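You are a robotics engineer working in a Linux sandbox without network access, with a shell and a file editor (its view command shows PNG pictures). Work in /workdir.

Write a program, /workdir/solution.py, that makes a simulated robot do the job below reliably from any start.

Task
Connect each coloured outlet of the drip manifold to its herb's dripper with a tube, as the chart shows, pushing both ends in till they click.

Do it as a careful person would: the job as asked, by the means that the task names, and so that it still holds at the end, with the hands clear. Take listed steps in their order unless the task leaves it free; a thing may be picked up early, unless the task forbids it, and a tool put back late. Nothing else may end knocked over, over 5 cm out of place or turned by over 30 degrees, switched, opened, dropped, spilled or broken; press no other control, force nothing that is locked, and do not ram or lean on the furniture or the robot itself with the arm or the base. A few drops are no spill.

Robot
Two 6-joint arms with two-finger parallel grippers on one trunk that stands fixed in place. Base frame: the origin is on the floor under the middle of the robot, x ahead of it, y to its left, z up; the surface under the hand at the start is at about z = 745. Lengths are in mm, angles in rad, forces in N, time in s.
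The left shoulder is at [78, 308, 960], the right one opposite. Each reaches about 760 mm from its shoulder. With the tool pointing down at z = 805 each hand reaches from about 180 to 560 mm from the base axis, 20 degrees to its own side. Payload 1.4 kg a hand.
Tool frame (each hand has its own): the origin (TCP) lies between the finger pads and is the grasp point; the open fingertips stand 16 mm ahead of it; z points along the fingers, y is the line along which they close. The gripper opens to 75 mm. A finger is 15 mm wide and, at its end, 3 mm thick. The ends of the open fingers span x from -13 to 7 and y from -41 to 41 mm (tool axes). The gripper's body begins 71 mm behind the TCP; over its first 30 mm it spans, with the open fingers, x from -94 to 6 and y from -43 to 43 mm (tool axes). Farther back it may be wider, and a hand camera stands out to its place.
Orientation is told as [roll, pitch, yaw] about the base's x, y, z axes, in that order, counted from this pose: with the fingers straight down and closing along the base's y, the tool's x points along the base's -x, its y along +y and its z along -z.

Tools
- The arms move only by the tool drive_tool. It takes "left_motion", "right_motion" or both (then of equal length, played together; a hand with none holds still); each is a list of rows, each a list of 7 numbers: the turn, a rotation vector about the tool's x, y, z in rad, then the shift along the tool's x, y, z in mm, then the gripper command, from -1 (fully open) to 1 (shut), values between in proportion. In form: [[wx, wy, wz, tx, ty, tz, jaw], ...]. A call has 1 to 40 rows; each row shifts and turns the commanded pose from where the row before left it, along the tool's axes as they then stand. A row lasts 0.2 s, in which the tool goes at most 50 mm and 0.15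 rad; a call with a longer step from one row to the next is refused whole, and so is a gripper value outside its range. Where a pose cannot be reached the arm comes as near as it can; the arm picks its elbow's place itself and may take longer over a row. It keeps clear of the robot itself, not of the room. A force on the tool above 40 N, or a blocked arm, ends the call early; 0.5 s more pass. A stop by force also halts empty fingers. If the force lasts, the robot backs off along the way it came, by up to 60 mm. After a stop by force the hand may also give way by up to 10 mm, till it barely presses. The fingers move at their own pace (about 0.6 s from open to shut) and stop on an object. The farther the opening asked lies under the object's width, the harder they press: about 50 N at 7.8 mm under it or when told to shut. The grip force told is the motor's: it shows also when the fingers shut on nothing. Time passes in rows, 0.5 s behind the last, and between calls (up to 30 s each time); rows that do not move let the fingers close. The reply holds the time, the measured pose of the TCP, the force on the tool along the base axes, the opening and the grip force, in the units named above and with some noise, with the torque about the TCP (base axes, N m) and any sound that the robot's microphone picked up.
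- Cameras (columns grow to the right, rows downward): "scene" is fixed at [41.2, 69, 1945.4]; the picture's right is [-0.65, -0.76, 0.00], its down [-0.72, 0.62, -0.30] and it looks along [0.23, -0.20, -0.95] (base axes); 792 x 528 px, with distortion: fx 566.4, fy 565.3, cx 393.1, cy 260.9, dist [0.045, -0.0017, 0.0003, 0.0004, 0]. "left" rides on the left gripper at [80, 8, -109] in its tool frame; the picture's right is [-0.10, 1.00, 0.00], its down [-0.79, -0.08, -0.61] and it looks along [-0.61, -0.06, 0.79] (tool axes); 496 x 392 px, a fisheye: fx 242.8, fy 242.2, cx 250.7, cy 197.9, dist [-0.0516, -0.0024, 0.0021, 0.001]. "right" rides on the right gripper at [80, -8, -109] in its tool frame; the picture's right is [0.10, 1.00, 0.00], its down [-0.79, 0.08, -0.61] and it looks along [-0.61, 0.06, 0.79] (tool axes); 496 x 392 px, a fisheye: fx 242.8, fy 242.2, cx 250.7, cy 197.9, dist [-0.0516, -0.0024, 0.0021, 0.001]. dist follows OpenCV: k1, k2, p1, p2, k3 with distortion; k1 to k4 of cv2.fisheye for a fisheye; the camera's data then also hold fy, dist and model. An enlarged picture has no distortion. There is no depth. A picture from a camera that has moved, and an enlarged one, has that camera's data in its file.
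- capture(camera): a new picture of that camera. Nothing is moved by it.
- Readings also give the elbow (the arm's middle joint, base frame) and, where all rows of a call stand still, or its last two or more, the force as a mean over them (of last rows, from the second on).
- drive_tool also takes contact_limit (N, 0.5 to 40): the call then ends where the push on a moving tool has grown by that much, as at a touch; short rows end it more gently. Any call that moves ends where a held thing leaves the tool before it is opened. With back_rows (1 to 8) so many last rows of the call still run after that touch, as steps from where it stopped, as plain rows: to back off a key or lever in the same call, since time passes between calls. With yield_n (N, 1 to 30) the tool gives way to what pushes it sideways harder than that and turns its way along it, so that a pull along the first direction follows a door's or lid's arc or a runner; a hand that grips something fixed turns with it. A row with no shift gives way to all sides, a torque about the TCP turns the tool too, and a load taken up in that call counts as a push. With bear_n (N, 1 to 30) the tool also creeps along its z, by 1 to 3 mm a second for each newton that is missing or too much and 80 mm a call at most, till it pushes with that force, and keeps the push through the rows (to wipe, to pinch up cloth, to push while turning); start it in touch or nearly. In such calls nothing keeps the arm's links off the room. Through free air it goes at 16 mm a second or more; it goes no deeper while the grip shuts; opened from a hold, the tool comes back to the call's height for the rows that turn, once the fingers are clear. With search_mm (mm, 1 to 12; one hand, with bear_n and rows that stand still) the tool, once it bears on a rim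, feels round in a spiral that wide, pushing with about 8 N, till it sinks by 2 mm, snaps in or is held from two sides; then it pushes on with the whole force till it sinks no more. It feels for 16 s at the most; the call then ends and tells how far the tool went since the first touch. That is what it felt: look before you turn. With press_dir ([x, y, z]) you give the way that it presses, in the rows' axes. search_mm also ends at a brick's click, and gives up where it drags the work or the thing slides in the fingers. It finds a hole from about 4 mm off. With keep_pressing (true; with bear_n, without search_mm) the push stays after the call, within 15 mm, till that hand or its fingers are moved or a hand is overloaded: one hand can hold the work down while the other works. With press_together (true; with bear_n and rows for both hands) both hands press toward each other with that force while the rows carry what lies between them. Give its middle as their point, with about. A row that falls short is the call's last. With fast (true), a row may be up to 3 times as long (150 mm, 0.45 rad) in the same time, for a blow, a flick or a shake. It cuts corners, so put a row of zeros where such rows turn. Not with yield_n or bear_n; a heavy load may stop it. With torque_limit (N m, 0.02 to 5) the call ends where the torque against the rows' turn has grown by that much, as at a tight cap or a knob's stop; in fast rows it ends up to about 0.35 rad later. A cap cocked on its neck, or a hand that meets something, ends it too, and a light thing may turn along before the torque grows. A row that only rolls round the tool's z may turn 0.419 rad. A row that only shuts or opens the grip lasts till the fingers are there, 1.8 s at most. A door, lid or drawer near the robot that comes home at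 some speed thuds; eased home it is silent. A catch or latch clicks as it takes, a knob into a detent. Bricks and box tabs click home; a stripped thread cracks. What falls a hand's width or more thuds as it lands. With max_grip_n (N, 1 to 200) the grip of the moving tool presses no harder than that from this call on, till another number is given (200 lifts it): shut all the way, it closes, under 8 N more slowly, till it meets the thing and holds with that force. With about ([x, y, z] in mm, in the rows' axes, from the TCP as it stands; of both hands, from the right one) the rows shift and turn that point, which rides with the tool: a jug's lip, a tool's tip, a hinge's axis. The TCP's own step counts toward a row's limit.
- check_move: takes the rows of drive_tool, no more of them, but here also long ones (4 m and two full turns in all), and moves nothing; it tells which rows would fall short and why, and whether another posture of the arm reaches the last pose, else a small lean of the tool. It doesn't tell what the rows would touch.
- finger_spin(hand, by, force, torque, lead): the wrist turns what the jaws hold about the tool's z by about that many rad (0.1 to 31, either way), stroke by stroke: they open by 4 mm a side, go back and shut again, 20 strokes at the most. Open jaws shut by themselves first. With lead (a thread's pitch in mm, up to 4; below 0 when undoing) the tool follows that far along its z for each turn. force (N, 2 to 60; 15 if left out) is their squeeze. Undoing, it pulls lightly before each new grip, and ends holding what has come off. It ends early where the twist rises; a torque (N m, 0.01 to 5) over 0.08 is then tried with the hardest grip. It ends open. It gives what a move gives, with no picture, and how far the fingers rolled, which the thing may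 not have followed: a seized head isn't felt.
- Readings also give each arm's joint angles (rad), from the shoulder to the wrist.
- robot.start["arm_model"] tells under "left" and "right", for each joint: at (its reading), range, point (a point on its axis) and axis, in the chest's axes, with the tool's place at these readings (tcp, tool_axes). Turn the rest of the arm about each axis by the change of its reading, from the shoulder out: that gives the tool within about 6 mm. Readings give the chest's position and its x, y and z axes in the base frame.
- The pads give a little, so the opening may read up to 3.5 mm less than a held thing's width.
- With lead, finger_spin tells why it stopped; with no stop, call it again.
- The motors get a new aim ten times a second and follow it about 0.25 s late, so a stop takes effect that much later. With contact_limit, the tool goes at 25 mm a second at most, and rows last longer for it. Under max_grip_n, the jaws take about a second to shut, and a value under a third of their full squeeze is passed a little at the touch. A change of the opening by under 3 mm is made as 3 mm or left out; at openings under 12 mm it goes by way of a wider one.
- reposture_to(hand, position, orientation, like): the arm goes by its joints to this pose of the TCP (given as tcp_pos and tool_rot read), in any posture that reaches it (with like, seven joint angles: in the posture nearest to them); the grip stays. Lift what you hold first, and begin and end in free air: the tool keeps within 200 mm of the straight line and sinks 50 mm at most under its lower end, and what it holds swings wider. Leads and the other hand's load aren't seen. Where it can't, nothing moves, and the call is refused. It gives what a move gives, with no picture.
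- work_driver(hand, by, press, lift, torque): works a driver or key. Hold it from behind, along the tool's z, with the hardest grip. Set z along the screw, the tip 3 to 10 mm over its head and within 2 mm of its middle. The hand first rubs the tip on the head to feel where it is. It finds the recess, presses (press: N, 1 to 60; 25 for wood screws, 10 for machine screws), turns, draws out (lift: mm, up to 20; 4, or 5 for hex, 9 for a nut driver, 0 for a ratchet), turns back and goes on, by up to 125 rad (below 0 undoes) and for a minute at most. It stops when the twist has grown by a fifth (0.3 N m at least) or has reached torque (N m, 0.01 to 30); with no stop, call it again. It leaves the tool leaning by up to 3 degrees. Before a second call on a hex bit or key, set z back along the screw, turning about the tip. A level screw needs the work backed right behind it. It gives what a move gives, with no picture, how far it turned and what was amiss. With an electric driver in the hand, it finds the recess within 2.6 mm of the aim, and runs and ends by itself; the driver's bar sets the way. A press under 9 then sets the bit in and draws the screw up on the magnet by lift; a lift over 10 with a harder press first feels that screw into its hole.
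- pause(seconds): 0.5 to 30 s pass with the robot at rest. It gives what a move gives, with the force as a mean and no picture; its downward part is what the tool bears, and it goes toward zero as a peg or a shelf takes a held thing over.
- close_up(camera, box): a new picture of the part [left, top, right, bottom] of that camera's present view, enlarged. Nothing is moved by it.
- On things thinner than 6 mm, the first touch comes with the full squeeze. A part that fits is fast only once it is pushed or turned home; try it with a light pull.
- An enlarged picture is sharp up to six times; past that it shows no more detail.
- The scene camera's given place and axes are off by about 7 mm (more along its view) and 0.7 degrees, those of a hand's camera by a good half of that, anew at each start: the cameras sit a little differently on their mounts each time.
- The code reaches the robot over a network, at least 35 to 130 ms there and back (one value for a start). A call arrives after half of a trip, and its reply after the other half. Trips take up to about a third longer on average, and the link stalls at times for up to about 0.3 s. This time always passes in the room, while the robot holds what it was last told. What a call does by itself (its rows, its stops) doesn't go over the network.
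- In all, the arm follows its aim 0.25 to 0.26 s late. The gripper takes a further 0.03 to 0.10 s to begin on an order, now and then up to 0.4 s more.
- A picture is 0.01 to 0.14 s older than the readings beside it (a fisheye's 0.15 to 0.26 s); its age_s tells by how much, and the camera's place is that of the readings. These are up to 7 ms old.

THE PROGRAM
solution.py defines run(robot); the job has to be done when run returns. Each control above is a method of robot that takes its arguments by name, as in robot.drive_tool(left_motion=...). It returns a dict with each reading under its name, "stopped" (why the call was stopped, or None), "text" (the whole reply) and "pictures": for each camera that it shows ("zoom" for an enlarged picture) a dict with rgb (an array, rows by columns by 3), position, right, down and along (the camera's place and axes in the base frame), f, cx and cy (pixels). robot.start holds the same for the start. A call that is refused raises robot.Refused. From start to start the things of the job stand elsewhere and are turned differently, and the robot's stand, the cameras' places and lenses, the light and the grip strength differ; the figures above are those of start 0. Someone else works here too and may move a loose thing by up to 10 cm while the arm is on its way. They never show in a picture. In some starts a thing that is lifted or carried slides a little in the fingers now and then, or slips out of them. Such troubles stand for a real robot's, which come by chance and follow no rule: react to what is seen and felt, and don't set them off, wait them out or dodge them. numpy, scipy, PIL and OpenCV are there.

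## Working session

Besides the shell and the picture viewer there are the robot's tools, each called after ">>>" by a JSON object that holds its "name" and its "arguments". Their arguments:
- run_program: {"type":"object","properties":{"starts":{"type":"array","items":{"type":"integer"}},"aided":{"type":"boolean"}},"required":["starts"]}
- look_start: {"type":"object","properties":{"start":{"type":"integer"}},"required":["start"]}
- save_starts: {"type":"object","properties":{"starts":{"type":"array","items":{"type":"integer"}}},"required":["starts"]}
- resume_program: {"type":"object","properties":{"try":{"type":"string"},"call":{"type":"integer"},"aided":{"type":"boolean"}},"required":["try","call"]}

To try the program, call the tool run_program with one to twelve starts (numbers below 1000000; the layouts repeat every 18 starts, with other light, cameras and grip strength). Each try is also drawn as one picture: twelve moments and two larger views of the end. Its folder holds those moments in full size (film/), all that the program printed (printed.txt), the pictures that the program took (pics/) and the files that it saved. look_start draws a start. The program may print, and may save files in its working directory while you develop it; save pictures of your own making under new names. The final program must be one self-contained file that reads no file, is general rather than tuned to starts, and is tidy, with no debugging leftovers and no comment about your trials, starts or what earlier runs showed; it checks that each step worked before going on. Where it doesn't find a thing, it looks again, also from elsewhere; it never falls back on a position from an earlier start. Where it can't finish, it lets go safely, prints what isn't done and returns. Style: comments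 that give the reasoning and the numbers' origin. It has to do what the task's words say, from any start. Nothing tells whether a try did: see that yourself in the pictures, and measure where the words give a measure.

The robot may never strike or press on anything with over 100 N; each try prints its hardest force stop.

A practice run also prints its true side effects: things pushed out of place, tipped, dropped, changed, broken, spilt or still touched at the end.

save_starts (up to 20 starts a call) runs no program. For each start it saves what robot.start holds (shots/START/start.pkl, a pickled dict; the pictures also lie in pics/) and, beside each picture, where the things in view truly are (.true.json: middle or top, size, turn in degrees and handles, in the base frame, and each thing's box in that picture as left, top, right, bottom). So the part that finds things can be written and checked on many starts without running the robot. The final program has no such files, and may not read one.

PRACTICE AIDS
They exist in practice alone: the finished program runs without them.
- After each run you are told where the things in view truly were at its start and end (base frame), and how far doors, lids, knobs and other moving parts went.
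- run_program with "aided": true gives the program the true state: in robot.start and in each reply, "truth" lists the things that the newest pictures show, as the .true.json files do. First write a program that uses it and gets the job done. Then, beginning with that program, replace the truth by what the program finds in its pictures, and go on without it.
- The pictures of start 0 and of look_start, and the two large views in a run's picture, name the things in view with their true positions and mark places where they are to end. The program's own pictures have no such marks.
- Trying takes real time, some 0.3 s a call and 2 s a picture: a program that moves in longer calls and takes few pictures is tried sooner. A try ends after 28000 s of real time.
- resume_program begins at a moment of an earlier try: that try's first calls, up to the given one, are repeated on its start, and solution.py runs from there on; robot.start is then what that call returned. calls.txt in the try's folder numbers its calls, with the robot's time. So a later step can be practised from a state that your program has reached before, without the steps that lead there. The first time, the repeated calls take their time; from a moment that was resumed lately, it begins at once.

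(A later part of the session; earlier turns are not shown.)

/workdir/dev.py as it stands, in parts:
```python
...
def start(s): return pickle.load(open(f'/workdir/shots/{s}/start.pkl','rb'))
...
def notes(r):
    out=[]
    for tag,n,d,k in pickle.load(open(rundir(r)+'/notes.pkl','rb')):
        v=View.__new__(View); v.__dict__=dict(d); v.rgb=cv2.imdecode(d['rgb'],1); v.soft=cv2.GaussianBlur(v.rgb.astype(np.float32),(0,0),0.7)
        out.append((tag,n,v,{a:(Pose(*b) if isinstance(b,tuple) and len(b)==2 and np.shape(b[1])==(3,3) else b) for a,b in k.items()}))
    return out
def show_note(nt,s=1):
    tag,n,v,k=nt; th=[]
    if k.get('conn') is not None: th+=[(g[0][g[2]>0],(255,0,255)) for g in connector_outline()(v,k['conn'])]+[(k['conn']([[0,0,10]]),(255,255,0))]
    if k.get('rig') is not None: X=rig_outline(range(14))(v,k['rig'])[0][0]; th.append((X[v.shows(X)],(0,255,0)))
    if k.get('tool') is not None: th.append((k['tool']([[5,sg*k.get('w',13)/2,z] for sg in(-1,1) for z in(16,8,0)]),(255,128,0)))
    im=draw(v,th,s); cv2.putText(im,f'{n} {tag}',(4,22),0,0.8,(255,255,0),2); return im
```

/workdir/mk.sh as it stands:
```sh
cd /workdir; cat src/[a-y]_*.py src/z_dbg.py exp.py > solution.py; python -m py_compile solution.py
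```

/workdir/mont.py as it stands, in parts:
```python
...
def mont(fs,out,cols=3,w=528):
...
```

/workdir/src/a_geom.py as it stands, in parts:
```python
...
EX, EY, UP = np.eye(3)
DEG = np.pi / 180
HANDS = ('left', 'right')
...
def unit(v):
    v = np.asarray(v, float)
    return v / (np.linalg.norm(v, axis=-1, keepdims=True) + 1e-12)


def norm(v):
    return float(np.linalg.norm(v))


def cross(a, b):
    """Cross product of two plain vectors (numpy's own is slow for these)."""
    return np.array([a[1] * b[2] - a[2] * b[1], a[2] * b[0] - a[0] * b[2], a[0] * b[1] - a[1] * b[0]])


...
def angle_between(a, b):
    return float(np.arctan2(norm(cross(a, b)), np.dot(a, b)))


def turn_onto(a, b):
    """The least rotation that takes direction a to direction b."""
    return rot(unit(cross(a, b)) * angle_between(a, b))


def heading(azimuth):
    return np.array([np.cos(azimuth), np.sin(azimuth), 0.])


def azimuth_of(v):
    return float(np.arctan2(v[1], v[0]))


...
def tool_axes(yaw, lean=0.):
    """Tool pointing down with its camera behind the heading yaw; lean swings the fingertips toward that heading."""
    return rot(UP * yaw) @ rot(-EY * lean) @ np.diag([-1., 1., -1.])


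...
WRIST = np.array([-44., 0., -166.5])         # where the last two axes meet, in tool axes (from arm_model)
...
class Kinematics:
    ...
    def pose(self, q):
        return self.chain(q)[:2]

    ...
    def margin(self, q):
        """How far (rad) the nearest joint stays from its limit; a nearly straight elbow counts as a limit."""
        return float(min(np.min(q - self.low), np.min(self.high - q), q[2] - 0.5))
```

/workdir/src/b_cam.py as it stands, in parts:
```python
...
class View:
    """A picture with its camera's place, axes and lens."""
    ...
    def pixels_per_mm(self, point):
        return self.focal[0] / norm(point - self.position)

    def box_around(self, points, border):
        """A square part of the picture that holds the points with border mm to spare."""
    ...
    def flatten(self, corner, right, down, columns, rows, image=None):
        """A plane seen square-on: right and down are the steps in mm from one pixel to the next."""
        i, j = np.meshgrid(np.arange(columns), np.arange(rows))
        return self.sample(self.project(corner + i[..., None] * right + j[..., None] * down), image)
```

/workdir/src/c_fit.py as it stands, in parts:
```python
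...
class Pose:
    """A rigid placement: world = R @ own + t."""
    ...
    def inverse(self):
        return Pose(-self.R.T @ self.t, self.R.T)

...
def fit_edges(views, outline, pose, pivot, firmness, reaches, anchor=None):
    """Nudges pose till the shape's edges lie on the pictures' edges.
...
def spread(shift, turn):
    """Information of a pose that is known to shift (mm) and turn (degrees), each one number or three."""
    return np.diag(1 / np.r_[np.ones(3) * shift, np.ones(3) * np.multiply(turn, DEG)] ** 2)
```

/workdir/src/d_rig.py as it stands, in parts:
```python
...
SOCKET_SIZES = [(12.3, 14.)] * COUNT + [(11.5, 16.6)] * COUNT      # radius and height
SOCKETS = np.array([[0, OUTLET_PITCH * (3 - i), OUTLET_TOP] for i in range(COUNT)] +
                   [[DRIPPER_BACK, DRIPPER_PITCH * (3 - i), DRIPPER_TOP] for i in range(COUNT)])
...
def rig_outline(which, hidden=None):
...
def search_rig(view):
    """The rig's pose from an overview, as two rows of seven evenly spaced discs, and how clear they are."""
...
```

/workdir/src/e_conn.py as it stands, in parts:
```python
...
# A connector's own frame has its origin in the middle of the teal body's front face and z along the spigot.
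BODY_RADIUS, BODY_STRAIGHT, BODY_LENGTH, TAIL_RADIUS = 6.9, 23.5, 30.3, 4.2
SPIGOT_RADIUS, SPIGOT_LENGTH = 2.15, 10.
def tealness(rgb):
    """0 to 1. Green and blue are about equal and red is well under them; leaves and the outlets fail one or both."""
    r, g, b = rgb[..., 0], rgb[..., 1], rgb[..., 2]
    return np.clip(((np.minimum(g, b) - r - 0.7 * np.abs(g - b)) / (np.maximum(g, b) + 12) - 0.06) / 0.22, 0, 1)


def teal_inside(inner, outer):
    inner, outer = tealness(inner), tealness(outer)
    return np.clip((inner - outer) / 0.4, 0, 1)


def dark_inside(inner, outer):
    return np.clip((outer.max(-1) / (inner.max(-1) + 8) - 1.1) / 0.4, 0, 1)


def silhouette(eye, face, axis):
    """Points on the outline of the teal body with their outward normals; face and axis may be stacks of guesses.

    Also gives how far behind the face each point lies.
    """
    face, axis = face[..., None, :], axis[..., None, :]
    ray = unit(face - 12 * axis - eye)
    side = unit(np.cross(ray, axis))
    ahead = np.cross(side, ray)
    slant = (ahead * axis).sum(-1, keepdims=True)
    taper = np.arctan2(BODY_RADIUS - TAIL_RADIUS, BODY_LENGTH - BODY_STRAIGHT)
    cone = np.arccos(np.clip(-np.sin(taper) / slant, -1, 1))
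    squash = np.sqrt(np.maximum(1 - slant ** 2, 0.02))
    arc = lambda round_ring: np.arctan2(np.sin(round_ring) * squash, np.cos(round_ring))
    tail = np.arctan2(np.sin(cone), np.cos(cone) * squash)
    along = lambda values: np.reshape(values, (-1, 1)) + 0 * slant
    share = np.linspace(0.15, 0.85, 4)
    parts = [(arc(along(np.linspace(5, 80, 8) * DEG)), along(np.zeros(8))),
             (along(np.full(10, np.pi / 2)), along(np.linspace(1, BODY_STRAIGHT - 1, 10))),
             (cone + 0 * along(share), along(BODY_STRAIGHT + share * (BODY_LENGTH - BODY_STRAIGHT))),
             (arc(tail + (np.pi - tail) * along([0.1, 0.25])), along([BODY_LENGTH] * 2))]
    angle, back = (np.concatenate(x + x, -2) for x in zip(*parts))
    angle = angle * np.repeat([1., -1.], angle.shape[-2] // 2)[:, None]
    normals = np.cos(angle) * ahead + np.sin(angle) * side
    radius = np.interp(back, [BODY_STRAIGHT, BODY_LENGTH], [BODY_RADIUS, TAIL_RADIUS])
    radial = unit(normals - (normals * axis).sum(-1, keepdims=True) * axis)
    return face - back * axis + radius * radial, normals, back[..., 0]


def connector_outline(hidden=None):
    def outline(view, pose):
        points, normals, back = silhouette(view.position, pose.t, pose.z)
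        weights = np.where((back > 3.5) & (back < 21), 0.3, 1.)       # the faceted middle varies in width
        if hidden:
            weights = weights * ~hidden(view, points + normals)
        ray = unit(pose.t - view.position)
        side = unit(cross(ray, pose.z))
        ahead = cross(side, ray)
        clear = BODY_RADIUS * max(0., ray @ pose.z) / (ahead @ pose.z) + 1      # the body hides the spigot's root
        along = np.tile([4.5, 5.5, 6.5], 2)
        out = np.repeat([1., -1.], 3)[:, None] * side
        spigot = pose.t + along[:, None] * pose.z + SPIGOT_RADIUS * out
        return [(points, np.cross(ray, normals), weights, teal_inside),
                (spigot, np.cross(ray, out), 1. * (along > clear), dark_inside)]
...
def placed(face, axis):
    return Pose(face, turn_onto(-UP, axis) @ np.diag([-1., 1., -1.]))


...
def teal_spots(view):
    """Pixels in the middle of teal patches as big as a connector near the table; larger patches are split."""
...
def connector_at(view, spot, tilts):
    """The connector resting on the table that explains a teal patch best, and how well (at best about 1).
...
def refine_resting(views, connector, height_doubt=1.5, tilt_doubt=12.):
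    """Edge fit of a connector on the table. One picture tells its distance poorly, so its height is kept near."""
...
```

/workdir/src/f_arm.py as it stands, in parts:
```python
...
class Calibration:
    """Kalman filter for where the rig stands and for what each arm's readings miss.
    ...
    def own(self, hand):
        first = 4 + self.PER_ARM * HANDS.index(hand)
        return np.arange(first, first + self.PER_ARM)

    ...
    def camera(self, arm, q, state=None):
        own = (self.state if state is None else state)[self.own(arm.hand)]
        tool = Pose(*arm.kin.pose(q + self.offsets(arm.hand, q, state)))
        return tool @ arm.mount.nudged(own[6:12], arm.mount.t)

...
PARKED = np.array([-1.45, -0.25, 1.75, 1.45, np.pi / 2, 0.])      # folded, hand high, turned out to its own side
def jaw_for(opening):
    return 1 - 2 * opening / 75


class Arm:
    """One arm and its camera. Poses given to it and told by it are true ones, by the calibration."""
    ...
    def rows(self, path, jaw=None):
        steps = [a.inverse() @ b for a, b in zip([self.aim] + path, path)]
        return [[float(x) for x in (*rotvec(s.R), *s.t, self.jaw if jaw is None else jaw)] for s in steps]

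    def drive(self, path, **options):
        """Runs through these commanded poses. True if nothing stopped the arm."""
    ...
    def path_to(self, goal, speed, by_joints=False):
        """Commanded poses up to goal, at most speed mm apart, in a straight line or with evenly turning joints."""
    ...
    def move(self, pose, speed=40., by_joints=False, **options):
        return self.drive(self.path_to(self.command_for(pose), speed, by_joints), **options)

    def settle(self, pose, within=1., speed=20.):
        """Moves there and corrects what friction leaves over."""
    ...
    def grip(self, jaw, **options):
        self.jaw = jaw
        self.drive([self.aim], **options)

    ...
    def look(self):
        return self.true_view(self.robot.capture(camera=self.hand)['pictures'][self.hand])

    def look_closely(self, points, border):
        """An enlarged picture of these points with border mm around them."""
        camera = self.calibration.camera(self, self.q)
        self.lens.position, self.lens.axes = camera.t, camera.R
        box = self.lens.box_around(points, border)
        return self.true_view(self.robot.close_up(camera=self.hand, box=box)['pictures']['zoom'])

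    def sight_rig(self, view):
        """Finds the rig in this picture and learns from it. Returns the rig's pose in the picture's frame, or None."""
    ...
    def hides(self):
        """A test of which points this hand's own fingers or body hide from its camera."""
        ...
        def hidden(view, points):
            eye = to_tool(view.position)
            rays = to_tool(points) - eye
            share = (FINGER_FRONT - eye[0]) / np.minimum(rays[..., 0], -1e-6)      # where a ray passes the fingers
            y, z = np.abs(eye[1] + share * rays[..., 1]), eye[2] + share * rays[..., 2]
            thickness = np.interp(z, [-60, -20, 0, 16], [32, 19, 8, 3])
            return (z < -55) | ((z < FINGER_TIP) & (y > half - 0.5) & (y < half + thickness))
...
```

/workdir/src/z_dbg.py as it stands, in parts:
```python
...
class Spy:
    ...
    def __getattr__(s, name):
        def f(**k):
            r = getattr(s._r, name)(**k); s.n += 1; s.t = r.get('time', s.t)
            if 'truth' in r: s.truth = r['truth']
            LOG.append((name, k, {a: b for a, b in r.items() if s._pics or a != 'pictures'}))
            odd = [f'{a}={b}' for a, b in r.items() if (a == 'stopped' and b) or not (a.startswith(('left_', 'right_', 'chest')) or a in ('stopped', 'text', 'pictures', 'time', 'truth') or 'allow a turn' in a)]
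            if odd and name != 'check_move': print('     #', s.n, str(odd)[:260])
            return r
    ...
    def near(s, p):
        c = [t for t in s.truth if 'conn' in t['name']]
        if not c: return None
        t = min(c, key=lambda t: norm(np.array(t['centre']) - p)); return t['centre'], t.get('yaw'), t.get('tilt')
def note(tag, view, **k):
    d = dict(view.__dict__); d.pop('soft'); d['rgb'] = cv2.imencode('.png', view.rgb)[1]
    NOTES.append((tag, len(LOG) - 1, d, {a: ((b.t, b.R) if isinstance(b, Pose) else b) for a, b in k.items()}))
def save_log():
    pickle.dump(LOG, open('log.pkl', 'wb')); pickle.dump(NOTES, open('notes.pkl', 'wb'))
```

>>> {"name": "run_program", "arguments": {"starts": [6], "aided": true}}

```text
start 6: the program ran to its end; ended at 61 s after 36 calls; force stops 0; side effects: drip tube a is still touched; picture: runs/014_start6/film.png
truly, at the start (base frame, mm): drip tube middle [478.0, 364.0, 749.0]; tube connector middle [318.0, 360.0, 752.0], turned -89.0 degrees; tube connector middle [638.0, 367.0, 752.0], turned -89.0 degrees; drip tube middle [556.0, -234.0, 749.0]; tube connector middle [396.0, -226.0, 752.0], turned -94.0 degrees; tube connector middle [716.0, -240.0, 752.0], turned -93.0 degrees; drip tube middle [465.0, 410.0, 749.0]; tube connector middle [305.0, 415.0, 752.0], turned -92.0 degrees; tube connector middle [625.0, 407.0, 752.0], turned -92.0 degrees; drip tube middle [562.0, -324.0, 749.0]; tube connector middle [402.0, -322.0, 752.0], turned -91.0 degrees; tube connector middle [723.0, -326.0, 752.0], turned -91.0 degrees; drip tube middle [525.0, 428.0, 749.0]; tube connector middle [365.0, 424.0, 752.0], turned -90.0 degrees; tube connector middle [685.0, 430.0, 752.0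], turned -89.0 degrees; drip tube middle [518.0, -387.0, 749.0]
truly, at the end (base frame, mm): drip tube middle [471.0, 365.0, 775.0]; tube connector middle [317.0, 362.0, 810.0], turned -89.0 degrees; tube connector middle [628.0, 366.0, 752.0], turned -90.0 degrees; drip tube middle [556.0, -234.0, 749.0]; tube connector middle [396.0, -226.0, 752.0], turned -94.0 degrees; drip tube middle [465.0, 410.0, 749.0]; tube connector middle [305.0, 415.0, 752.0], turned -92.0 degrees; tube connector middle [625.0, 407.0, 752.0], turned -92.0 degrees; drip tube middle [562.0, -324.0, 749.0]; tube connector middle [402.0, -322.0, 752.0], turned -91.0 degrees; tube connector middle [723.0, -326.0, 752.0], turned -91.0 degrees; drip tube middle [525.0, 428.0, 749.0]; tube connector middle [365.0, 424.0, 752.0], turned -90.0 degrees; tube connector middle [685.0, 430.0, 752.0], turned -89.0 degrees; drip tube middle [518.0, -387.0, 749.0]; tube connector middle [360.0, -410.0, 752.0], turned -82.0 degrees
     # 3 ['taken=']
rig [384.  42. 745.] 0.0 1.710634114282934
     # 5 ['taken=']
left [444. 152. 950.] doubt [19.5  3.1] [ 0.  -0.3  0.1] [375.1  45.  745. ] 1.75
     # 7 ['taken=']
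left [390.5 195.6 895. ] doubt [5.9 1. ] [-0.1  0.1  0.9] [377.3  50.5 745.1] 1.06
     # 9 ['taken=']
left [447.9  16.8 920.1] doubt [5.5 0.9] [-0.6 -0.6  0.3] [374.7  54.4 745.1] 0.25
     # 12 ['taken=']
right [ 435.4 -105.4  950.1] doubt [12.9  3. ] [-0.1  0.1  0. ] [372.   49.4 745. ] -0.12
     # 14 ['taken=']
right [ 391.6 -100.7  895. ] doubt [5.8 1. ] [-0.  -0.   0.4] [372.6  49.8 745. ] 0.01
     # 16 ['taken=']
right [442.6 -15.2 920. ] doubt [4.4 0.9] [0.  1.1 0.3] [372.7  50.  745. ] 0.02
     # 18 ['left hand out of reach, approached as far as the arm can=row 10 (row 10: joint 4 at its end (1 is at the shoulder); short by 32.0 mm and 0.122 rad)']
     # 19 ['taken=']
[(array([297.7, 364.8, 751.9]), 1.0), (array([283.8, 419.2, 751.9]), 0.92), (array([309.6, 472.1, 751.9]), 0.65), (array([344.2, 427.7, 751.9]), 0.94)]
     # 23 ['6.06 times; it has an f, cx and cy of its own=']
conn [309.8 363.9 751.3] [-56.9  -0.5   3.2] 0.72 ([318.0, 360.0, 752.0], -89.0, 90)
     # 27 ['4.62 times; it has an f, cx and cy of its own=']
conn [309.9 363.8 750.1] [-56.8  -1.3   5. ] 0.73 ([318.0, 360.0, 752.0], -89.0, 90)
pre [-1.4 -0.1  6.3]
     # 31 ['4.14 times; it has an f, cx and cy of its own=']
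     # 32 ["stopped=stopped in row 4 (left hand): the force on the tool changed by as much as was asked; the commanded pose now lies on the row's line, as far along as the tool got", "stopped in row 4 (left hand)=the force on the tool changed by as much as was asked; th
touch [315.6 363.5 763.4] [-1.8 -0.4  6.4] [4.3 0.4 0.5]
w 12.9 ([318.0, 362.0, 752.0], -89.0, 90)
     # 34 ['4.11 times; it has an f, cx and cy of its own=']
([318.0, 362.0, 752.0], -89.0, 90)
held [ 5.1 -1.5 18. ] [ 0.9 -0.   0.5]
     # 36 ['4.11 times; it has an f, cx and cy of its own=']
[309.7 363.8 808.5] ([317.0, 362.0, 810.0], -89.0, 90)
```

```bash
cd /workdir; python - <<'E'
s=open('src/z_dbg.py').read()
s=s.replace("if odd and name != 'check_move'","odd = [o for o in odd if not o.startswith(('taken', 'stopped in row')) and 'times; it has' not in o]\n            if odd and name != 'check_move'")
open('src/z_dbg.py','w').write(s)
E
cat > sn.py <<'E'
# python sn.py RUN COLS WIDTH [tag | a-b | n ...]
exec(open('/workdir/dev.py').read())
N=notes(sys.argv[1]); sel=sys.argv[4:]
def want(nt):
    for s in sel:
        if s.isdigit():
            if nt[1]==int(s): return True
        elif s[0].isdigit() and '-' in s:
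            a,b=map(int,s.split('-'))
            if a<=nt[1]<=b: return True
        elif s==nt[0]: return True
    return not sel
mont([show_note(n) for n in N if want(n)],'/workdir/v/a.png',int(sys.argv[2]),int(sys.argv[3]))
E
python sn.py last 3 496 19-40
```

```text
(no output)
```

View /workdir/v/a.png

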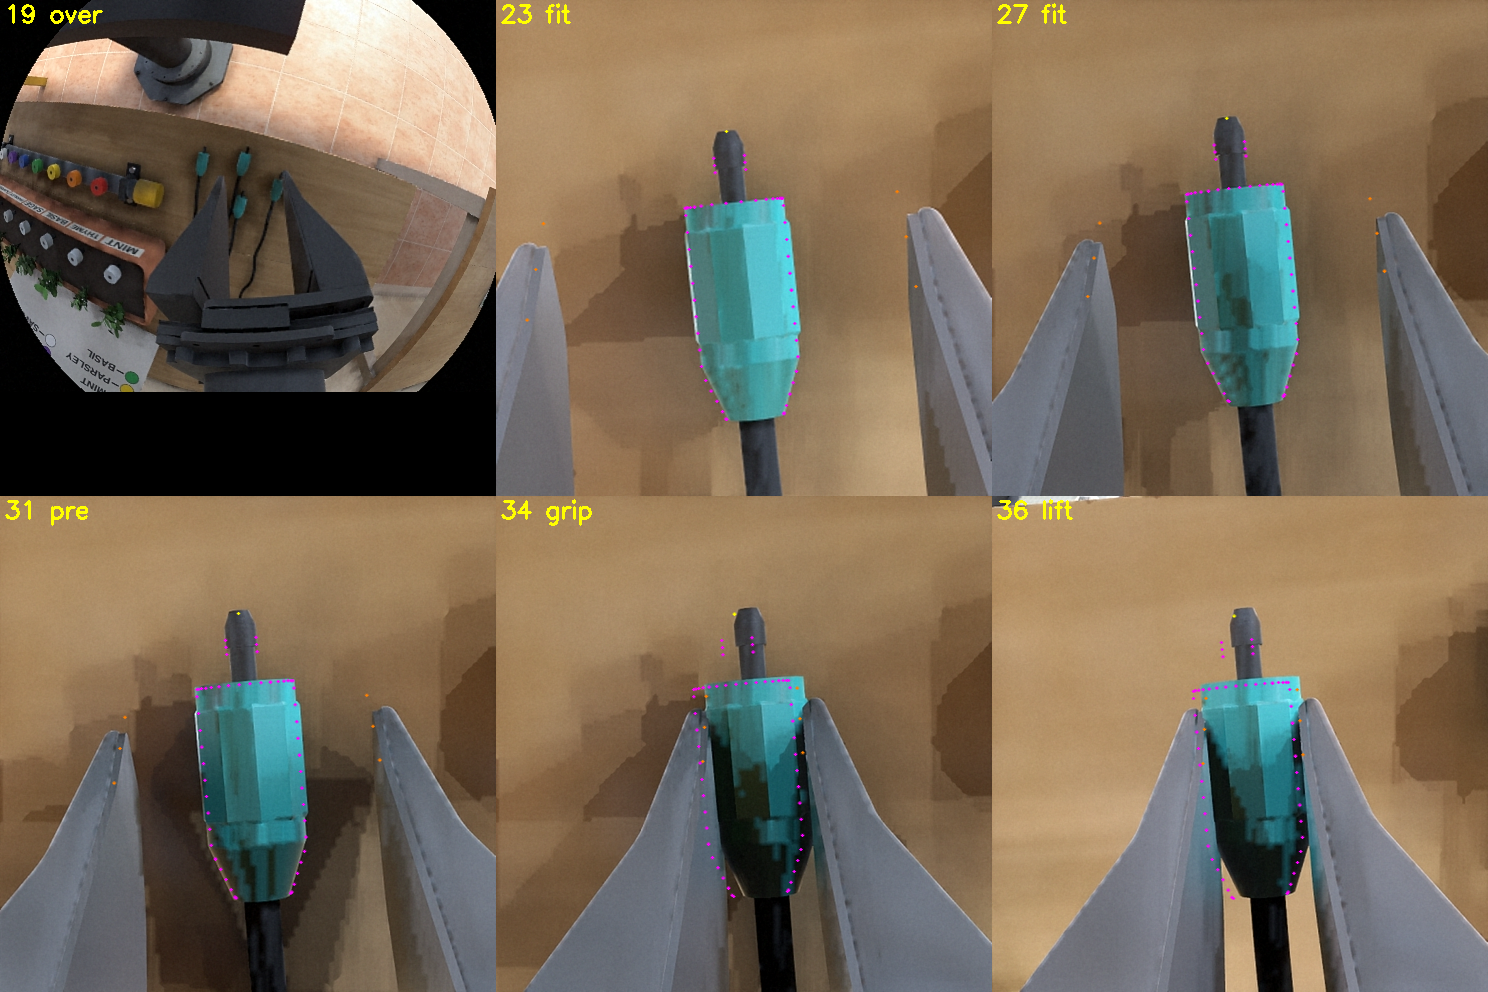

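```bash
cd /workdir; cat > t7.py <<'E'
exec(open('dev.py').read())
N={n[1]:n for n in notes(14)}
v=N[36][2]
for y in (230,280,330,360,385): print(y,[tuple(v.rgb[y,x].tolist()) for x in range(215,320,15)])
# profile of the lying connector, in mm, from the three views
for n in (23,27,31):
    v=N[n][2]; c=N[n][3]['conn']; ray=unit(c.t-v.position); side=unit(cross(ray,c.z))
    im=v.flatten(c.t+14*c.z-12*side,side*0.05,-c.z*0.05,480,1000); t=tealness(im)>0.4
    w=t.sum(1)*0.05/2; rows=np.flatnonzero(t[:,200:280].mean(1)>0.5)
    print(n,'ends',14-rows[0]*0.05,14-rows[-1]*0.05,'r',{b:round(float(w[int((14+b)/0.05)]),2) for b in (1,2,3,4,8,14,19,20,21,22,23,24,25,27,29)})
    d=im.max(2)<im[:,:40].max(2).mean()*0.62; print('   spigot',{b:round(float(d[int((14-b)/0.05),180:300].sum()*0.025),2) for b in (1,3,4,5,6,7,8,9,9.7,10,10.3)})
E
python t7.py
```

```text
230 [(47, 88, 96), (47, 130, 138), (61, 145, 151), (60, 129, 129), (76, 188, 201), (70, 186, 200), (24, 40, 43)]
280 [(100, 143, 155), (10, 17, 13), (37, 76, 76), (38, 77, 77), (37, 120, 130), (26, 110, 123), (22, 63, 69)]
330 [(98, 130, 146), (16, 20, 20), (13, 24, 20), (33, 74, 79), (44, 121, 132), (31, 99, 109), (11, 20, 18)]
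360 [(81, 111, 127), (40, 41, 45), (14, 17, 15), (15, 23, 19), (16, 19, 17), (15, 38, 39), (14, 16, 18)]
385 [(78, 104, 115), (148, 139, 115), (28, 27, 25), (15, 18, 17), (12, 17, 15), (22, 63, 70), (78, 62, 46)]
23 ends 0.29999999999999893 -31.25 r {1: 6.93, 2: 6.93, 3: 7.03, 4: 7.23, 8: 7.3, 14: 7.33, 19: 7.18, 20: 6.8, 21: 6.88, 22: 6.95, 23: 6.55, 24: 6.08, 25: 5.62, 27: 5.03, 29: 4.28}
   spigot {1: 1.12, 3: 1.07, 4: 1.1, 5: 1.18, 6: 1.12, 7: 1.1, 8: 1.03, 9: 0.85, 9.7: 0.78, 10: 0.0, 10.3: 0.0}
27 ends 0.34999999999999964 -31.85 r {1: 6.93, 2: 6.93, 3: 7.08, 4: 7.38, 8: 7.43, 14: 7.18, 19: 6.8, 20: 6.75, 21: 6.88, 22: 6.95, 23: 6.83, 24: 5.62, 25: 5.23, 27: 4.93, 29: 4.38}
   spigot {1: 0.93, 3: 1.03, 4: 1.1, 5: 1.07, 6: 1.15, 7: 1.07, 8: 0.78, 9: 0.48, 9.7: 0.55, 10: 0.45, 10.3: 0.0}
31 ends 0.75 -31.700000000000003 r {1: 7.03, 2: 7.05, 3: 7.3, 4: 7.4, 8: 7.45, 14: 7.45, 19: 7.45, 20: 6.6, 21: 6.55, 22: 6.55, 23: 5.95, 24: 4.45, 25: 3.73, 27: 3.23, 29: 3.0}
   spigot {1: 0.0, 3: 0.0, 4: 0.0, 5: 0.0, 6: 0.0, 7: 0.0, 8: 0.0, 9: 0.0, 9.7: 0.0, 10: 0.0, 10.3: 0.0}
```

```bash
cd /workdir; cat > exp.py <<'E'
import re
def run(robot):
    robot=Spy(robot)
    try:
        arms=[Arm(robot,h) for h in HANDS]; cal=Calibration(Pose([379,48,745]))
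        for a in arms: a.calibration=cal; a.drive(a.path_to(Pose(*a.kin.pose(PARKED)),45,True))
        a=arms[0]; sc=View(robot.start['pictures']['scene']); p=np.array([330,430,900.]); d=unit(sc.position-p)
        for nm,R in (('xz',turn_onto(EY,d)@tool_axes(0)),('yz',turn_onto(EY,d)@tool_axes(-90*DEG))):
            a.jaw=jaw_for(30); a.move(Pose(p,R),45,True); a.settle(Pose(p,R))
            box=sc.box_around(a.pose([[-20,0,-80]]),150); v=View(robot.close_up(camera='scene',box=box)['pictures']['zoom']); note(nm,v,tool=a.pose,w=a.width)
        a.drive(a.path_to(Pose(*a.kin.pose(PARKED)),45,True))
        a=arms[1]; a.move(Pose([330,-300,900],tool_axes(0)),45,True)
        for z in (765,820):
          for y in (-50,-170,-300,-420,-520):
            o=[]
            for yaw,lean in ((0,-33),(0,0),(0,15),(0,30),(50,15),(50,30),(90,0),(90,15),(90,30),(-50,15),(-90,15)):
                R=tool_axes(yaw*DEG,lean*DEG); xs=[x for x in np.arange(330,110,-6.) if a.margin(Pose([x,y,z],R))>0.03]
                if not xs: o.append('   -'); continue
                path=[Pose([xs[0],y,900],R)]+[Pose([x,y,z],R) for x in xs]
                r=robot.check_move(right_motion=a.rows(path)); m=re.search(r'rows? (\d+)',r['text'])
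                if (z,y,yaw,lean)==(765,-170,0,0): print(r['text'][:700],list(r))
                o.append(f'{xs[-1]:3.0f}j' if not m else f'{path[int(m[1])-1].t[0]:3.0f}'+('b' if 'body' in r['text'] else '?'))
            print(z,y,' '.join(o))
    finally: save_log()
E
sh mk.sh
```

```text
(no output)
```

>>> {"name": "run_program", "arguments": {"starts": [6]}}

```text
start 6: the program ran to its end; ended at 36 s after 111 calls; force stops 0; side effects: none; picture: runs/015_start6/film.png
truly, at the start (base frame, mm): drip tube middle [478.0, 364.0, 749.0]; tube connector middle [318.0, 360.0, 752.0], turned -89.0 degrees; tube connector middle [638.0, 367.0, 752.0], turned -89.0 degrees; drip tube middle [556.0, -234.0, 749.0]; tube connector middle [396.0, -226.0, 752.0], turned -94.0 degrees; tube connector middle [716.0, -240.0, 752.0], turned -93.0 degrees; drip tube middle [465.0, 410.0, 749.0]; tube connector middle [305.0, 415.0, 752.0], turned -92.0 degrees; tube connector middle [625.0, 407.0, 752.0], turned -92.0 degrees; drip tube middle [562.0, -324.0, 749.0]; tube connector middle [402.0, -322.0, 752.0], turned -91.0 degrees; tube connector middle [723.0, -326.0, 752.0], turned -91.0 degrees; drip tube middle [525.0, 428.0, 749.0]; tube connector middle [365.0, 424.0, 752.0], turned -90.0 degrees; tube connector middle [685.0, 430.0, 752.0], turned -89.0 degrees; drip tube middle [518.0, -387.0, 749.0]
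truly, at the end (base frame, mm): drip tube middle [478.0, 364.0, 749.0]; tube connector middle [318.0, 360.0, 752.0], turned -89.0 degrees; tube connector middle [638.0, 367.0, 752.0], turned -89.0 degrees; drip tube middle [556.0, -234.0, 749.0]; tube connector middle [396.0, -226.0, 752.0], turned -94.0 degrees; tube connector middle [716.0, -240.0, 752.0], turned -93.0 degrees; drip tube middle [465.0, 410.0, 749.0]; tube connector middle [305.0, 415.0, 752.0], turned -92.0 degrees; tube connector middle [625.0, 407.0, 752.0], turned -92.0 degrees; drip tube middle [562.0, -324.0, 749.0]; tube connector middle [402.0, -322.0, 752.0], turned -91.0 degrees; tube connector middle [723.0, -326.0, 752.0], turned -91.0 degrees; drip tube middle [525.0, 428.0, 749.0]; tube connector middle [365.0, 424.0, 752.0], turned -90.0 degrees; tube connector middle [685.0, 430.0, 752.0], turned -89.0 degrees; drip tube middle [518.0, -387.0, 749.0]
765 -50 330? 168b 288b 306b 240b 252b 222b 222b 222b 252b    -
right hand would fall short: row 29, 30, 31, 32, 33, 34, 35, 36, 37, 38 (row 29: the arm would meet the robot's body; short by 3.0 mm and 0.0 rad; no clear posture reaches the last pose from here) ['stopped', 'text', 'right hand would fall short', 'pictures']
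765 -170 330? 168b 288b 306b 240b 252b 222b 222b 222b 252b    -
765 -300 330? 198b 288b 306b 240b 252b 222b 222b 222b 252b 222b
765 -420 330? 162b 288b 306b 222b 228b 222b 318j    - 252b 222b
765 -520 330? 114j 114j 114j 168b 222j    -    -    - 246b 180b
820 -50 312? 162b 174b 186b 210b 222b 216b 216b 216b 210b    -
820 -170 330? 162b 174b 198b 210b 222b 216b 216b 216b 210b    -
820 -300 330? 222b 234b 246b 210b 222b 216b 216b 216b 210b 216b
820 -420 330? 162b 174b 186b 210b 222b 216b 318j    - 198b 216b
820 -520 324? 114j 114j 114j 162j 222j    -    -    - 114j 114j
```

```bash
cd /workdir; python - <<'E'
exec(open('dev.py').read())
ims=[]
for tag,n,v,k in notes('last'):
    T=k['tool']; e=T.R[:,0 if tag=='xz' else 1]; im=v.flatten(T.t-150*e-220*T.z,e/2.5,T.z/2.5,750,650,v.rgb).copy()
    for a in range(-140,150,20): cv2.line(im,(int((a+150)*2.5),0),(int((a+150)*2.5),650),(255,255,0) if a else (255,0,0),1); cv2.putText(im,str(a),(int((a+150)*2.5),645),0,0.4,(255,0,255))
    for a in range(-220,40,20): cv2.line(im,(0,int((a+220)*2.5)),(750,int((a+220)*2.5)),(255,255,0) if a else (255,0,0),1); cv2.putText(im,str(a),(0,int((a+220)*2.5)),0,0.4,(255,0,255))
    ims.append(im)
mont(ims,'v/a.png',2,750)
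E
```

```text
(no output)
```

View /workdir/v/a.png

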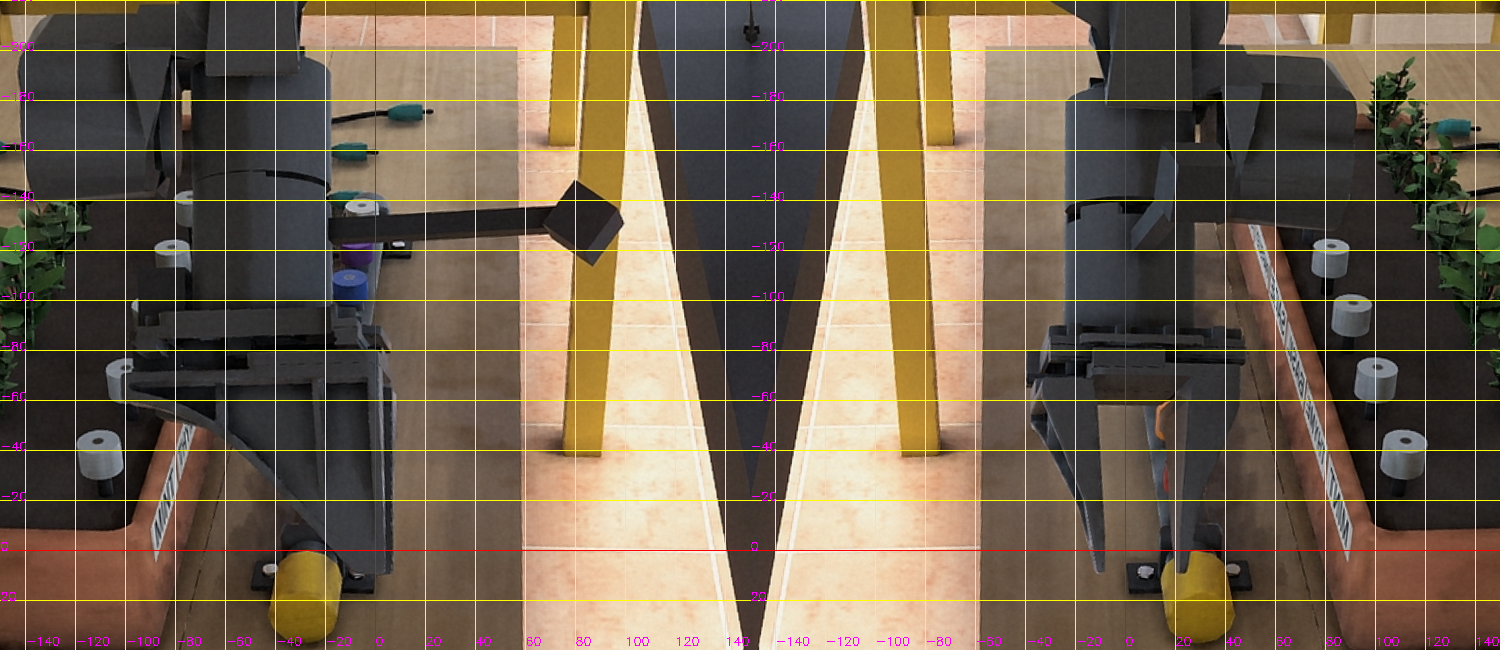

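```bash
cd /workdir; python - <<'E'
s=open('src/e_conn.py').read()
s=s.replace("BODY_RADIUS, BODY_STRAIGHT, BODY_LENGTH, TAIL_RADIUS = 6.9, 23.5, 30.3, 4.2","BODY_RADIUS, BODY_STRAIGHT, BODY_LENGTH, TAIL_RADIUS = 6.85, 22.7, 30.7, 4.1")
s=s.replace('''    inner, outer = tealness(inner), tealness(outer)
    return np.clip((inner - outer) / 0.4, 0, 1)
''','''    """Gate for the body's edge. In the shade between the fingers the teal turns nearly black, which counts too."""
    shaded = dark_inside(inner, outer) * np.clip((70 - inner.max(-1)) / 25, 0, 1)
    return np.maximum(np.clip((tealness(inner) - tealness(outer)) / 0.4, 0, 1), 0.8 * shaded)
''')
s=s.replace("    radius = np.interp(back, [BODY_STRAIGHT, BODY_LENGTH], [BODY_RADIUS, TAIL_RADIUS])\n","    radius = np.interp(back, [BODY_STRAIGHT, BODY_LENGTH], [BODY_RADIUS, TAIL_RADIUS]) + 0.35 * is_faceted(back)\n")
s=s.replace("weights = np.where((back > 3.5) & (back < 21), 0.3, 1.)       # the faceted middle varies in width","weights = np.where(is_faceted(back), 0.3, 1.)")
s=s.replace("def silhouette(",'''def is_faceted(back):
    """The body's middle is a prism, a little wider than its round ends and of varying width."""
    return (back > 3.2) & (back < 19.8)


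def silhouette(''')
s=s.replace("along = np.tile([4.5, 5.5, 6.5], 2)","along = np.tile([5.5, 6.5, 7.5], 2)")
s+='''

PINCH = np.array([-1., 0., 8.])      # middle of the pads' hold in tool axes: a lightly held connector turns about it
OVERHANG = 15.                       # from there to the connector's face, so that the face clears the fingertips


def held_as(slant, overhang=OVERHANG):
    """A held connector in tool axes; slant is the angle from the tool's z to the spigot, toward the camera."""
    axis = np.array([np.sin(slant), 0, np.cos(slant)])
    return placed(PINCH + overhang * axis, axis)


def slant_of(held):
    return float(np.arctan2(held.z[0], held.z[2]))


def refine_held(view, tool, guesses, hidden):
    """Edge fit of the connector between the pads, from several guesses. Returns it in tool axes with its fit."""
    axes = np.kron(np.eye(2), tool.R)
    firmness = axes @ spread([2.5, 1., 2.5], [1.5, 12, 1.5]) @ axes.T      # the pads leave it free in their plane only
    reaches = np.array([2.5, 1.5, 0.8, 0.5, 0.35]) * view.pixels_per_mm(tool.t)
    fits = [fit_edges([view], connector_outline(hidden), tool @ guess, tool(PINCH), firmness, reaches)[:2]
            for guess in guesses]
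    best, quality = max(fits, key=lambda fit: fit[1])
    return tool.inverse() @ best, quality
'''
open('src/e_conn.py','w').write(s)
s=open('src/f_arm.py').read()
s=s.replace("thickness = np.interp(z, [-60, -20, 0, 16], [32, 19, 8, 3])","thickness = np.interp(z, [-55, -42, -10, 16], [27, 24, 10, 3])")
open('src/f_arm.py','w').write(s)
E
cat > exp.py <<'E'
def park(arms):
    for a in arms: a.drive(a.path_to(Pose(*a.kin.pose(PARKED)),45,True))
def survey(robot,arms,use):
    park(arms)
    scene=View(robot.capture(camera='scene')['pictures']['scene']); rig,score=search_rig(scene); print('rig',rig.t,azimuth_of(rig.R[:,0])/DEG,score)
    cal=Calibration(rig)
    for a in arms:
        a.calibration=cal; s=1 if a.hand=='left' else -1
        if a.hand not in use: continue
        for y,x,z,yaw,lean in ((110,60,205,0,5),(170,20,120,-100,10),(-60,70,175,50,30),(150,0,100,0,-25),(100,20,130,80,20)):
            for back in np.arange(0,400,25):
                P=Pose(cal.rig()([x,s*(y+back),z]),tool_axes(s*yaw*DEG,lean*DEG))
                if a.margin(P)>0.12 and P(WRIST)[0]>190: break
            else: continue
            a.move(P,45,True); v=a.look(); r=a.sight_rig(v); note('survey',v,rig=r)
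        print(a.hand,cal.state[:3],round(cal.state[3]/DEG,2),cal.state[cal.own(a.hand)][6:9],np.sqrt(np.diag(cal.cover))[cal.own(a.hand)][6:9])
        park([a])
    return cal,scene
def pick(robot,a,cal,c,theta):
    def grasp(c):
        R=tool_axes(azimuth_of(-c.z),theta-90*DEG); return Pose(c([0,0,-OVERHANG])-R@PINCH,R)
    g=grasp(c); a.jaw=jaw_for(30)
    a.move(Pose(g.t+UP*80,g.R),45,True); v=a.look(); note('over',v)
    F=[connector_at(v,u,[90*DEG]) for u in teal_spots(v)]
    c=min([f for f,m in F if m>0.5],key=lambda f:norm(f.t-c.t))
    g=grasp(c); a.settle(Pose(g.t+UP*22,g.R),2,30); v=a.look_closely(c([[0,0,10],[0,0,-30]]),14)
    c,q=refine_resting([v],c,1.5,2); note('fit',v,conn=c,tool=a.pose,w=a.width); print('conn',c([0,0,-10]),c.z*57,round(q,2),robot.near(c.t))
    g=grasp(c); a.settle(Pose(g.t+UP*5,g.R),1); a.move(Pose(g.t-UP*2,g.R),10); print('down',a.pose.t,a.pose.t-g.t,a.force)
    a.grip(1.,max_grip_n=200); print('w',a.width)
    a.move(Pose(a.pose.t+UP*50,a.pose.R),20)
    return held_as(theta)
def see_held(robot,a,guesses,extra=None):
    c=a.pose@guesses[0]; pts=c([[0,0,10],[0,0,-32]])
    v=a.look_closely(pts if extra is None else np.vstack([pts,extra]),9); held,q=refine_held(v,a.pose,guesses,a.hides()); c=a.pose@held
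    print(f'  held slant {slant_of(held)/DEG:.1f} lat {held.z[1]/DEG:.1f} face',held.t,f'q {q:.2f} tilt {angle_between(c.z,-UP)/DEG:.1f}',c([0,0,-10]),robot.near(c.t))
    return v,held
def see_socket(a,v,rig,i):
    r,q,_=fit_edges([v],rig_outline([i],a.hides()),rig,rig(SOCKETS[i]),spread(1.,0.2),np.array([1.5,0.8,0.5])*v.pixels_per_mm(rig(SOCKETS[i])))
    print('  socket',r(SOCKETS[i])-rig(SOCKETS[i]),round(q,2)); return r
def plug(robot,a,cal,held,i,yaw):
    tip=np.array([0,0,SPIGOT_LENGTH]); rad=SOCKET_SIZES[i][0]; f=heading(yaw)
    def both(guesses,rig):
        v,held=see_held(robot,a,guesses,rig(SOCKETS[i]+[[0,0,-14],[0,0,0]])); rig=see_socket(a,v,rig,i); note('both',v,conn=a.pose@held,rig=rig,tool=a.pose,w=a.width); return held,rig
    rig=cal.rig(); R=tool_axes(yaw,slant_of(held)-25*DEG)
    a.settle(Pose(rig(SOCKETS[i])+f*(rad+7)+UP*10-R@held(tip),R),2,20)
    v=a.look(); rig=a.sight_rig(v) or cal.rig(); note('rig',v,rig=rig)
    held,rig=both([held],rig)
    for n in range(3):
        if slant_of(held)<24*DEG: break
        top=rig(SOCKETS[i]); tilt=slant_of(held)-np.arcsin(R[:,2]@f)
        P=Pose(top+f*(rad+6)-UP*4-R@held(tip),R); a.settle(Pose(P.t+UP*10,R),1.5); a.settle(P,1.,10)
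        a.grip(1.,max_grip_n=6)
        h=(P(PINCH)-top)[2]; end=15*DEG-np.arcsin(R[:,2]@f)
        reach=rad+2/np.cos(end)+h*np.tan(end); travel=(P(PINCH)-top)@f-reach; print('  travel',round(travel,1),round(h,1),a.reply[a.hand+'_gripper_force'])
        a.move(Pose(P.t-f*travel,R),3); print('  went',(a.pose.t-P.t)@f,(a.pose.t-P.t)[2])
        a.grip(1.,max_grip_n=200)
        a.move(Pose(a.pose.t+UP*14+f*2,R),7)
        held,rig=both([held_as(s*DEG) for s in (15,28,5)],rig)
    for n in range(2):
        c=a.pose@held; R=turn_onto(c.z,-rig.z)@a.pose.R
        a.settle(Pose(rig(SOCKETS[i])+UP*(6 if n==0 else 3)-R@held(tip),R),0.7,10)
        held,rig=both([held],rig); print('  tip',(a.pose@held)(tip)-rig(SOCKETS[i]))
    d=[float(x) for x in a.pose.R.T@-rig.z]; z0=a.pose.t
    a.drive([a.aim]*3,bear_n=26,press_dir=d,search_mm=4); print('  pushed',a.pose.t-z0,a.force)
    held,rig=both([held],rig); print('  face',(a.pose@held).t-rig(SOCKETS[i]))
    return held,rig
def run(robot):
    robot=Spy(robot)
    try:
        arms=[Arm(robot,h) for h in HANDS]; cal,scene=survey(robot,arms,['left'])
        F=[connector_at(scene,u,[90*DEG]) for u in teal_spots(scene)]; rig=cal.rig()
        F=[f for f,m in F if m>0.25 and f.t[0]<450 and rig.inverse()(f.t)[1]>0]; c=min(F,key=lambda f:f.t[1]); c=placed(c.t,-EX)
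        a=arms[0]; held=pick(robot,a,cal,c,57*DEG); v,held=see_held(robot,a,[held]); note('lift',v,conn=a.pose@held,tool=a.pose,w=a.width)
        sc=lambda: note('scene',View(robot.close_up(camera='scene',box=scene.box_around(rig([20,80,80]),330))['pictures']['zoom']))
        a.move(Pose(rig([-70,300,240]),tool_axes(0,10*DEG)),25); sc()
        a.move(Pose(rig([-90,150,240]),tool_axes(70*DEG,10*DEG)),25); sc()
        a.move(Pose(rig([-100,56,130]),tool_axes(70*DEG,25*DEG)),25); sc()
        held,r=plug(robot,a,cal,held,2,70*DEG); sc()
        a.grip(jaw_for(26)); a.move(Pose(a.pose.t+UP*15-heading(70*DEG)*40,a.pose.R),10); a.move(Pose(a.pose.t+UP*120-heading(70*DEG)*60,a.pose.R),20); sc(); print(robot.near(rig(SOCKETS[2])))
        robot.pause(seconds=3); sc(); print([(t['centre'],t.get('yaw'),t.get('tilt')) for t in robot.truth if 'conn' in t['name'] and t.get('tilt')!=90])
    finally: save_log()
E
sh mk.sh
```

```text
(no output)
```

>>> {"name": "run_program", "arguments": {"starts": [6], "aided": true}}

```text
start 6: the program ran to its end; ended at 100 s after 72 calls; force stops 0; side effects: none; picture: runs/016_start6/film.png
truly, at the start (base frame, mm): drip tube middle [478.0, 364.0, 749.0]; tube connector middle [318.0, 360.0, 752.0], turned -89.0 degrees; tube connector middle [638.0, 367.0, 752.0], turned -89.0 degrees; drip tube middle [556.0, -234.0, 749.0]; tube connector middle [396.0, -226.0, 752.0], turned -94.0 degrees; tube connector middle [716.0, -240.0, 752.0], turned -93.0 degrees; drip tube middle [465.0, 410.0, 749.0]; tube connector middle [305.0, 415.0, 752.0], turned -92.0 degrees; tube connector middle [625.0, 407.0, 752.0], turned -92.0 degrees; drip tube middle [562.0, -324.0, 749.0]; tube connector middle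 [402.0, -322.0, 752.0], turned -91.0 degrees; tube connector middle [723.0, -326.0, 752.0], turned -91.0 degrees; drip tube middle [525.0, 428.0, 749.0]; tube connector middle [365.0, 424.0, 752.0], turned -90.0 degrees; tube connector middle [685.0, 430.0, 752.0], turned -89.0 degrees; drip tube middle [518.0, -387.0, 749.0]
truly, at the end (base frame, mm): drip tube middle [425.0, 240.0, 751.0]; tube connector middle [403.0, 84.0, 753.0], turned -20.0 degrees; tube connector middle [405.0, 396.0, 752.0], turned 19.0 degrees; drip tube middle [556.0, -234.0, 749.0]; tube connector middle [396.0, -226.0, 752.0], turned -94.0 degrees; tube connector middle [716.0, -240.0, 752.0], turned -93.0 degrees; drip tube middle [465.0, 411.0, 749.0]; tube connector middle [305.0, 415.0, 752.0], turned -91.0 degrees; tube connector middle [625.0, 407.0, 752.0], turned -92.0 degrees; drip tube middle [562.0, -324.0, 749.0]; tube connector middle [402.0, -322.0, 752.0], turned -91.0 degrees; tube connector middle [723.0, -326.0, 752.0], turned -91.0 degrees; drip tube middle [525.0, 428.0, 749.0]; tube connector middle [365.0, 424.0, 752.0], turned -89.0 degrees; tube connector middle [685.0, 430.0, 752.0], turned -89.0 degrees; drip tube middle [518.0, -387.0, 749.0]
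); short by 5.0 mm and 0.017 rad)']
  went -4.1091836467135066 -0.8850021162246549
  held slant 53.5 lat -0.4 face [ 6.1  0.6 20.8] q 0.62 tilt 15.1 [384.  136.9 824. ] ([389.0, 128.0, 823.0], -15.0, 20)
  socket [0.1 0.2 0. ] 0.87
     # 46 ['left hand out of reach, approached as far as the arm can=row 1 (row 1: joint 6 at its end (1 is at the shoulder); short by 3.0 mm and 0.017 rad)']
  travel 12.8 20.1 8.2
     # 48 ['left hand out of reach, approached as far as the arm can=row 3 (row 3: joint 6 at its end (1 is at the shoulder); short by 4.0 mm and 0.017 rad)']
  went -1.5013120955964379 -1.2425499329432341
  held slant 56.8 lat -0.0 face [ 7.5  0.4 19.9] q 0.74 tilt 18.6 [381.9 134.7 825.5] ([388.0, 127.0, 824.0], -15.0, 20)
  socket [ 0.  -0.1 -0. ] 0.87
  travel 14.9 20.1 8.8
     # 56 ['left hand out of reach, approached as far as the arm can=row 1 (row 1: joint 6 at its end (1 is at the shoulder); short by 5.0 mm and 0.017 rad)']
  went 0.6849579168469893 -0.523642296276762
  held slant 42.2 lat -0.6 face [ 5.6  0.2 23.2] q 0.46 tilt 4.0 [381.8 138.3 822.2] ([387.0, 129.0, 822.0], -15.0, 20)
  socket [ 0.2  0.3 -0.1] 0.88
     # 60 ['left hand out of reach, approached as far as the arm can=row 1 (row 1: joint 6 at its end (1 is at the shoulder); short by 6.0 mm and 0.017 rad)']
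  held slant 62.7 lat 0.3 face [ 8.4  0.6 18.9] q 0.89 tilt 24.3 [382.2 136.3 823.9] ([389.0, 130.0, 823.0], -15.0, 20)
  socket [-0.9 -1.4 -0.2] 0.87
  tip [ 6.4 16.9  7.6]
     # 62 ['left hand out of reach, approached as far as the arm can=row 1 (row 1: joint 6 at its end (1 is at the shoulder); short by 8.0 mm and 0.105 rad)']
  held slant 63.8 lat 0.4 face [ 8.9  0.4 17.8] q 0.84 tilt 24.8 [383.3 135.8 826.8] ([390.0, 130.0, 826.0], -15.0, 19)
  socket [ 1.2 -0.3  1.9] 0.86
  tip [ 6.1 16.6  8.7]
     # 64 ['the left tool went since the first touch=[4.3, 8.6, -10.0]']
  pushed [ 11.9   9.4 -57.6] [-0.4  1.9  8.4]
  held slant 58.5 lat 0.8 face [ 7.7  0.5 18.5] q 0.05 tilt 15.9 [395.6 146.3 770.4] ([403.0, 143.0, 771.0], -16.0, 15)
  socket [-1.8 -2.  -0.1] 0.41
  face [ 22.   34.4 -39.1]
     # 68 ['left hand out of reach, approached as far as the arm can=row 2 (row 2: joint 6 at its end (1 is at the shoulder); short by 6.0 mm and 0.0 rad)']
     # 69 ['left hand out of reach, approached as far as the arm can=row 2 (row 2: joint 6 at its end (1 is at the shoulder); short by 18.0 mm and 0.017 rad)']
([403.0, 84.0, 753.0], -20.0, 87)
[([403.0, 84.0, 753.0], -20.0, 87)]
```

```bash
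cd /workdir; python sn.py last 4 420 scene lift both 2>&1; head -c 1500 runs/016_start6/printed.txt
```

```text
rig [384.  42. 745.] 0.0 1.7097354938098461
left [374.2  54.  745.5] 0.17 [-2.4 -1.3  3.9] [0.7 1.1 1.6]
conn [309.3 366.8 751.1] [-56.9  -1.6   3.7] 0.85 ([318.0, 360.0, 752.0], -89.0, 90)
down [317.1 367.  762.5] [-0.8 -0.1  4.4] [-0.5 -0.7  3.5]
w 12.9
  held slant 63.3 lat 0.7 face [ 8.8  0.3 17.5] q 0.95 tilt 96.0 [313.4 368.6 793.6] ([321.0, 363.0, 793.0], -89.0, 90)
     # 30 ['left hand out of reach, approached as far as the arm can=row 6 (row 6: joint 6 at its end (1 is at the shoulder); short by 11.0 mm and 0.017 rad)']
  held slant 63.9 lat 0.4 face [ 8.5  0.6 17.7] q 0.82 tilt 25.7 [384.7 136.3 826.1] ([391.0, 130.0, 824.0], -15.0, 20)
  socket [-0.5  1.6 -0. ] 0.84
  travel 17.6 18.6 8.3
     # 40 ['left hand out of reach, approached as far as the arm can=row 4 (row 4: joint 6 at its end (1 is at the shoulder); short by 5.0 mm and 0.017 rad)']
  went -4.1091836467135066 -0.8850021162246549
  held slant 53.5 lat -0.4 face [ 6.1  0.6 20.8] q 0.62 tilt 15.1 [384.  136.9 824. ] ([389.0, 128.0, 823.0], -15.0, 20)
  socket [0.1 0.2 0. ] 0.87
     # 46 ['left hand out of reach, approached as far as the arm can=row 1 (row 1: joint 6 at its end (1 is at the shoulder); short by 3.0 mm and 0.017 rad)']
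  travel 12.8 20.1 8.2
     # 48 ['left hand out of reach, approached as far as the arm can=row 3 (row 3: joint 6 at its end (1 is at the shoulder); short by 4.0 mm and 0.017 rad)']
  went -1.5013120955964379 -1.2425499329432341
  held slant 56.8 lat -0.0 face [ 7.5  0.4 19.9
```

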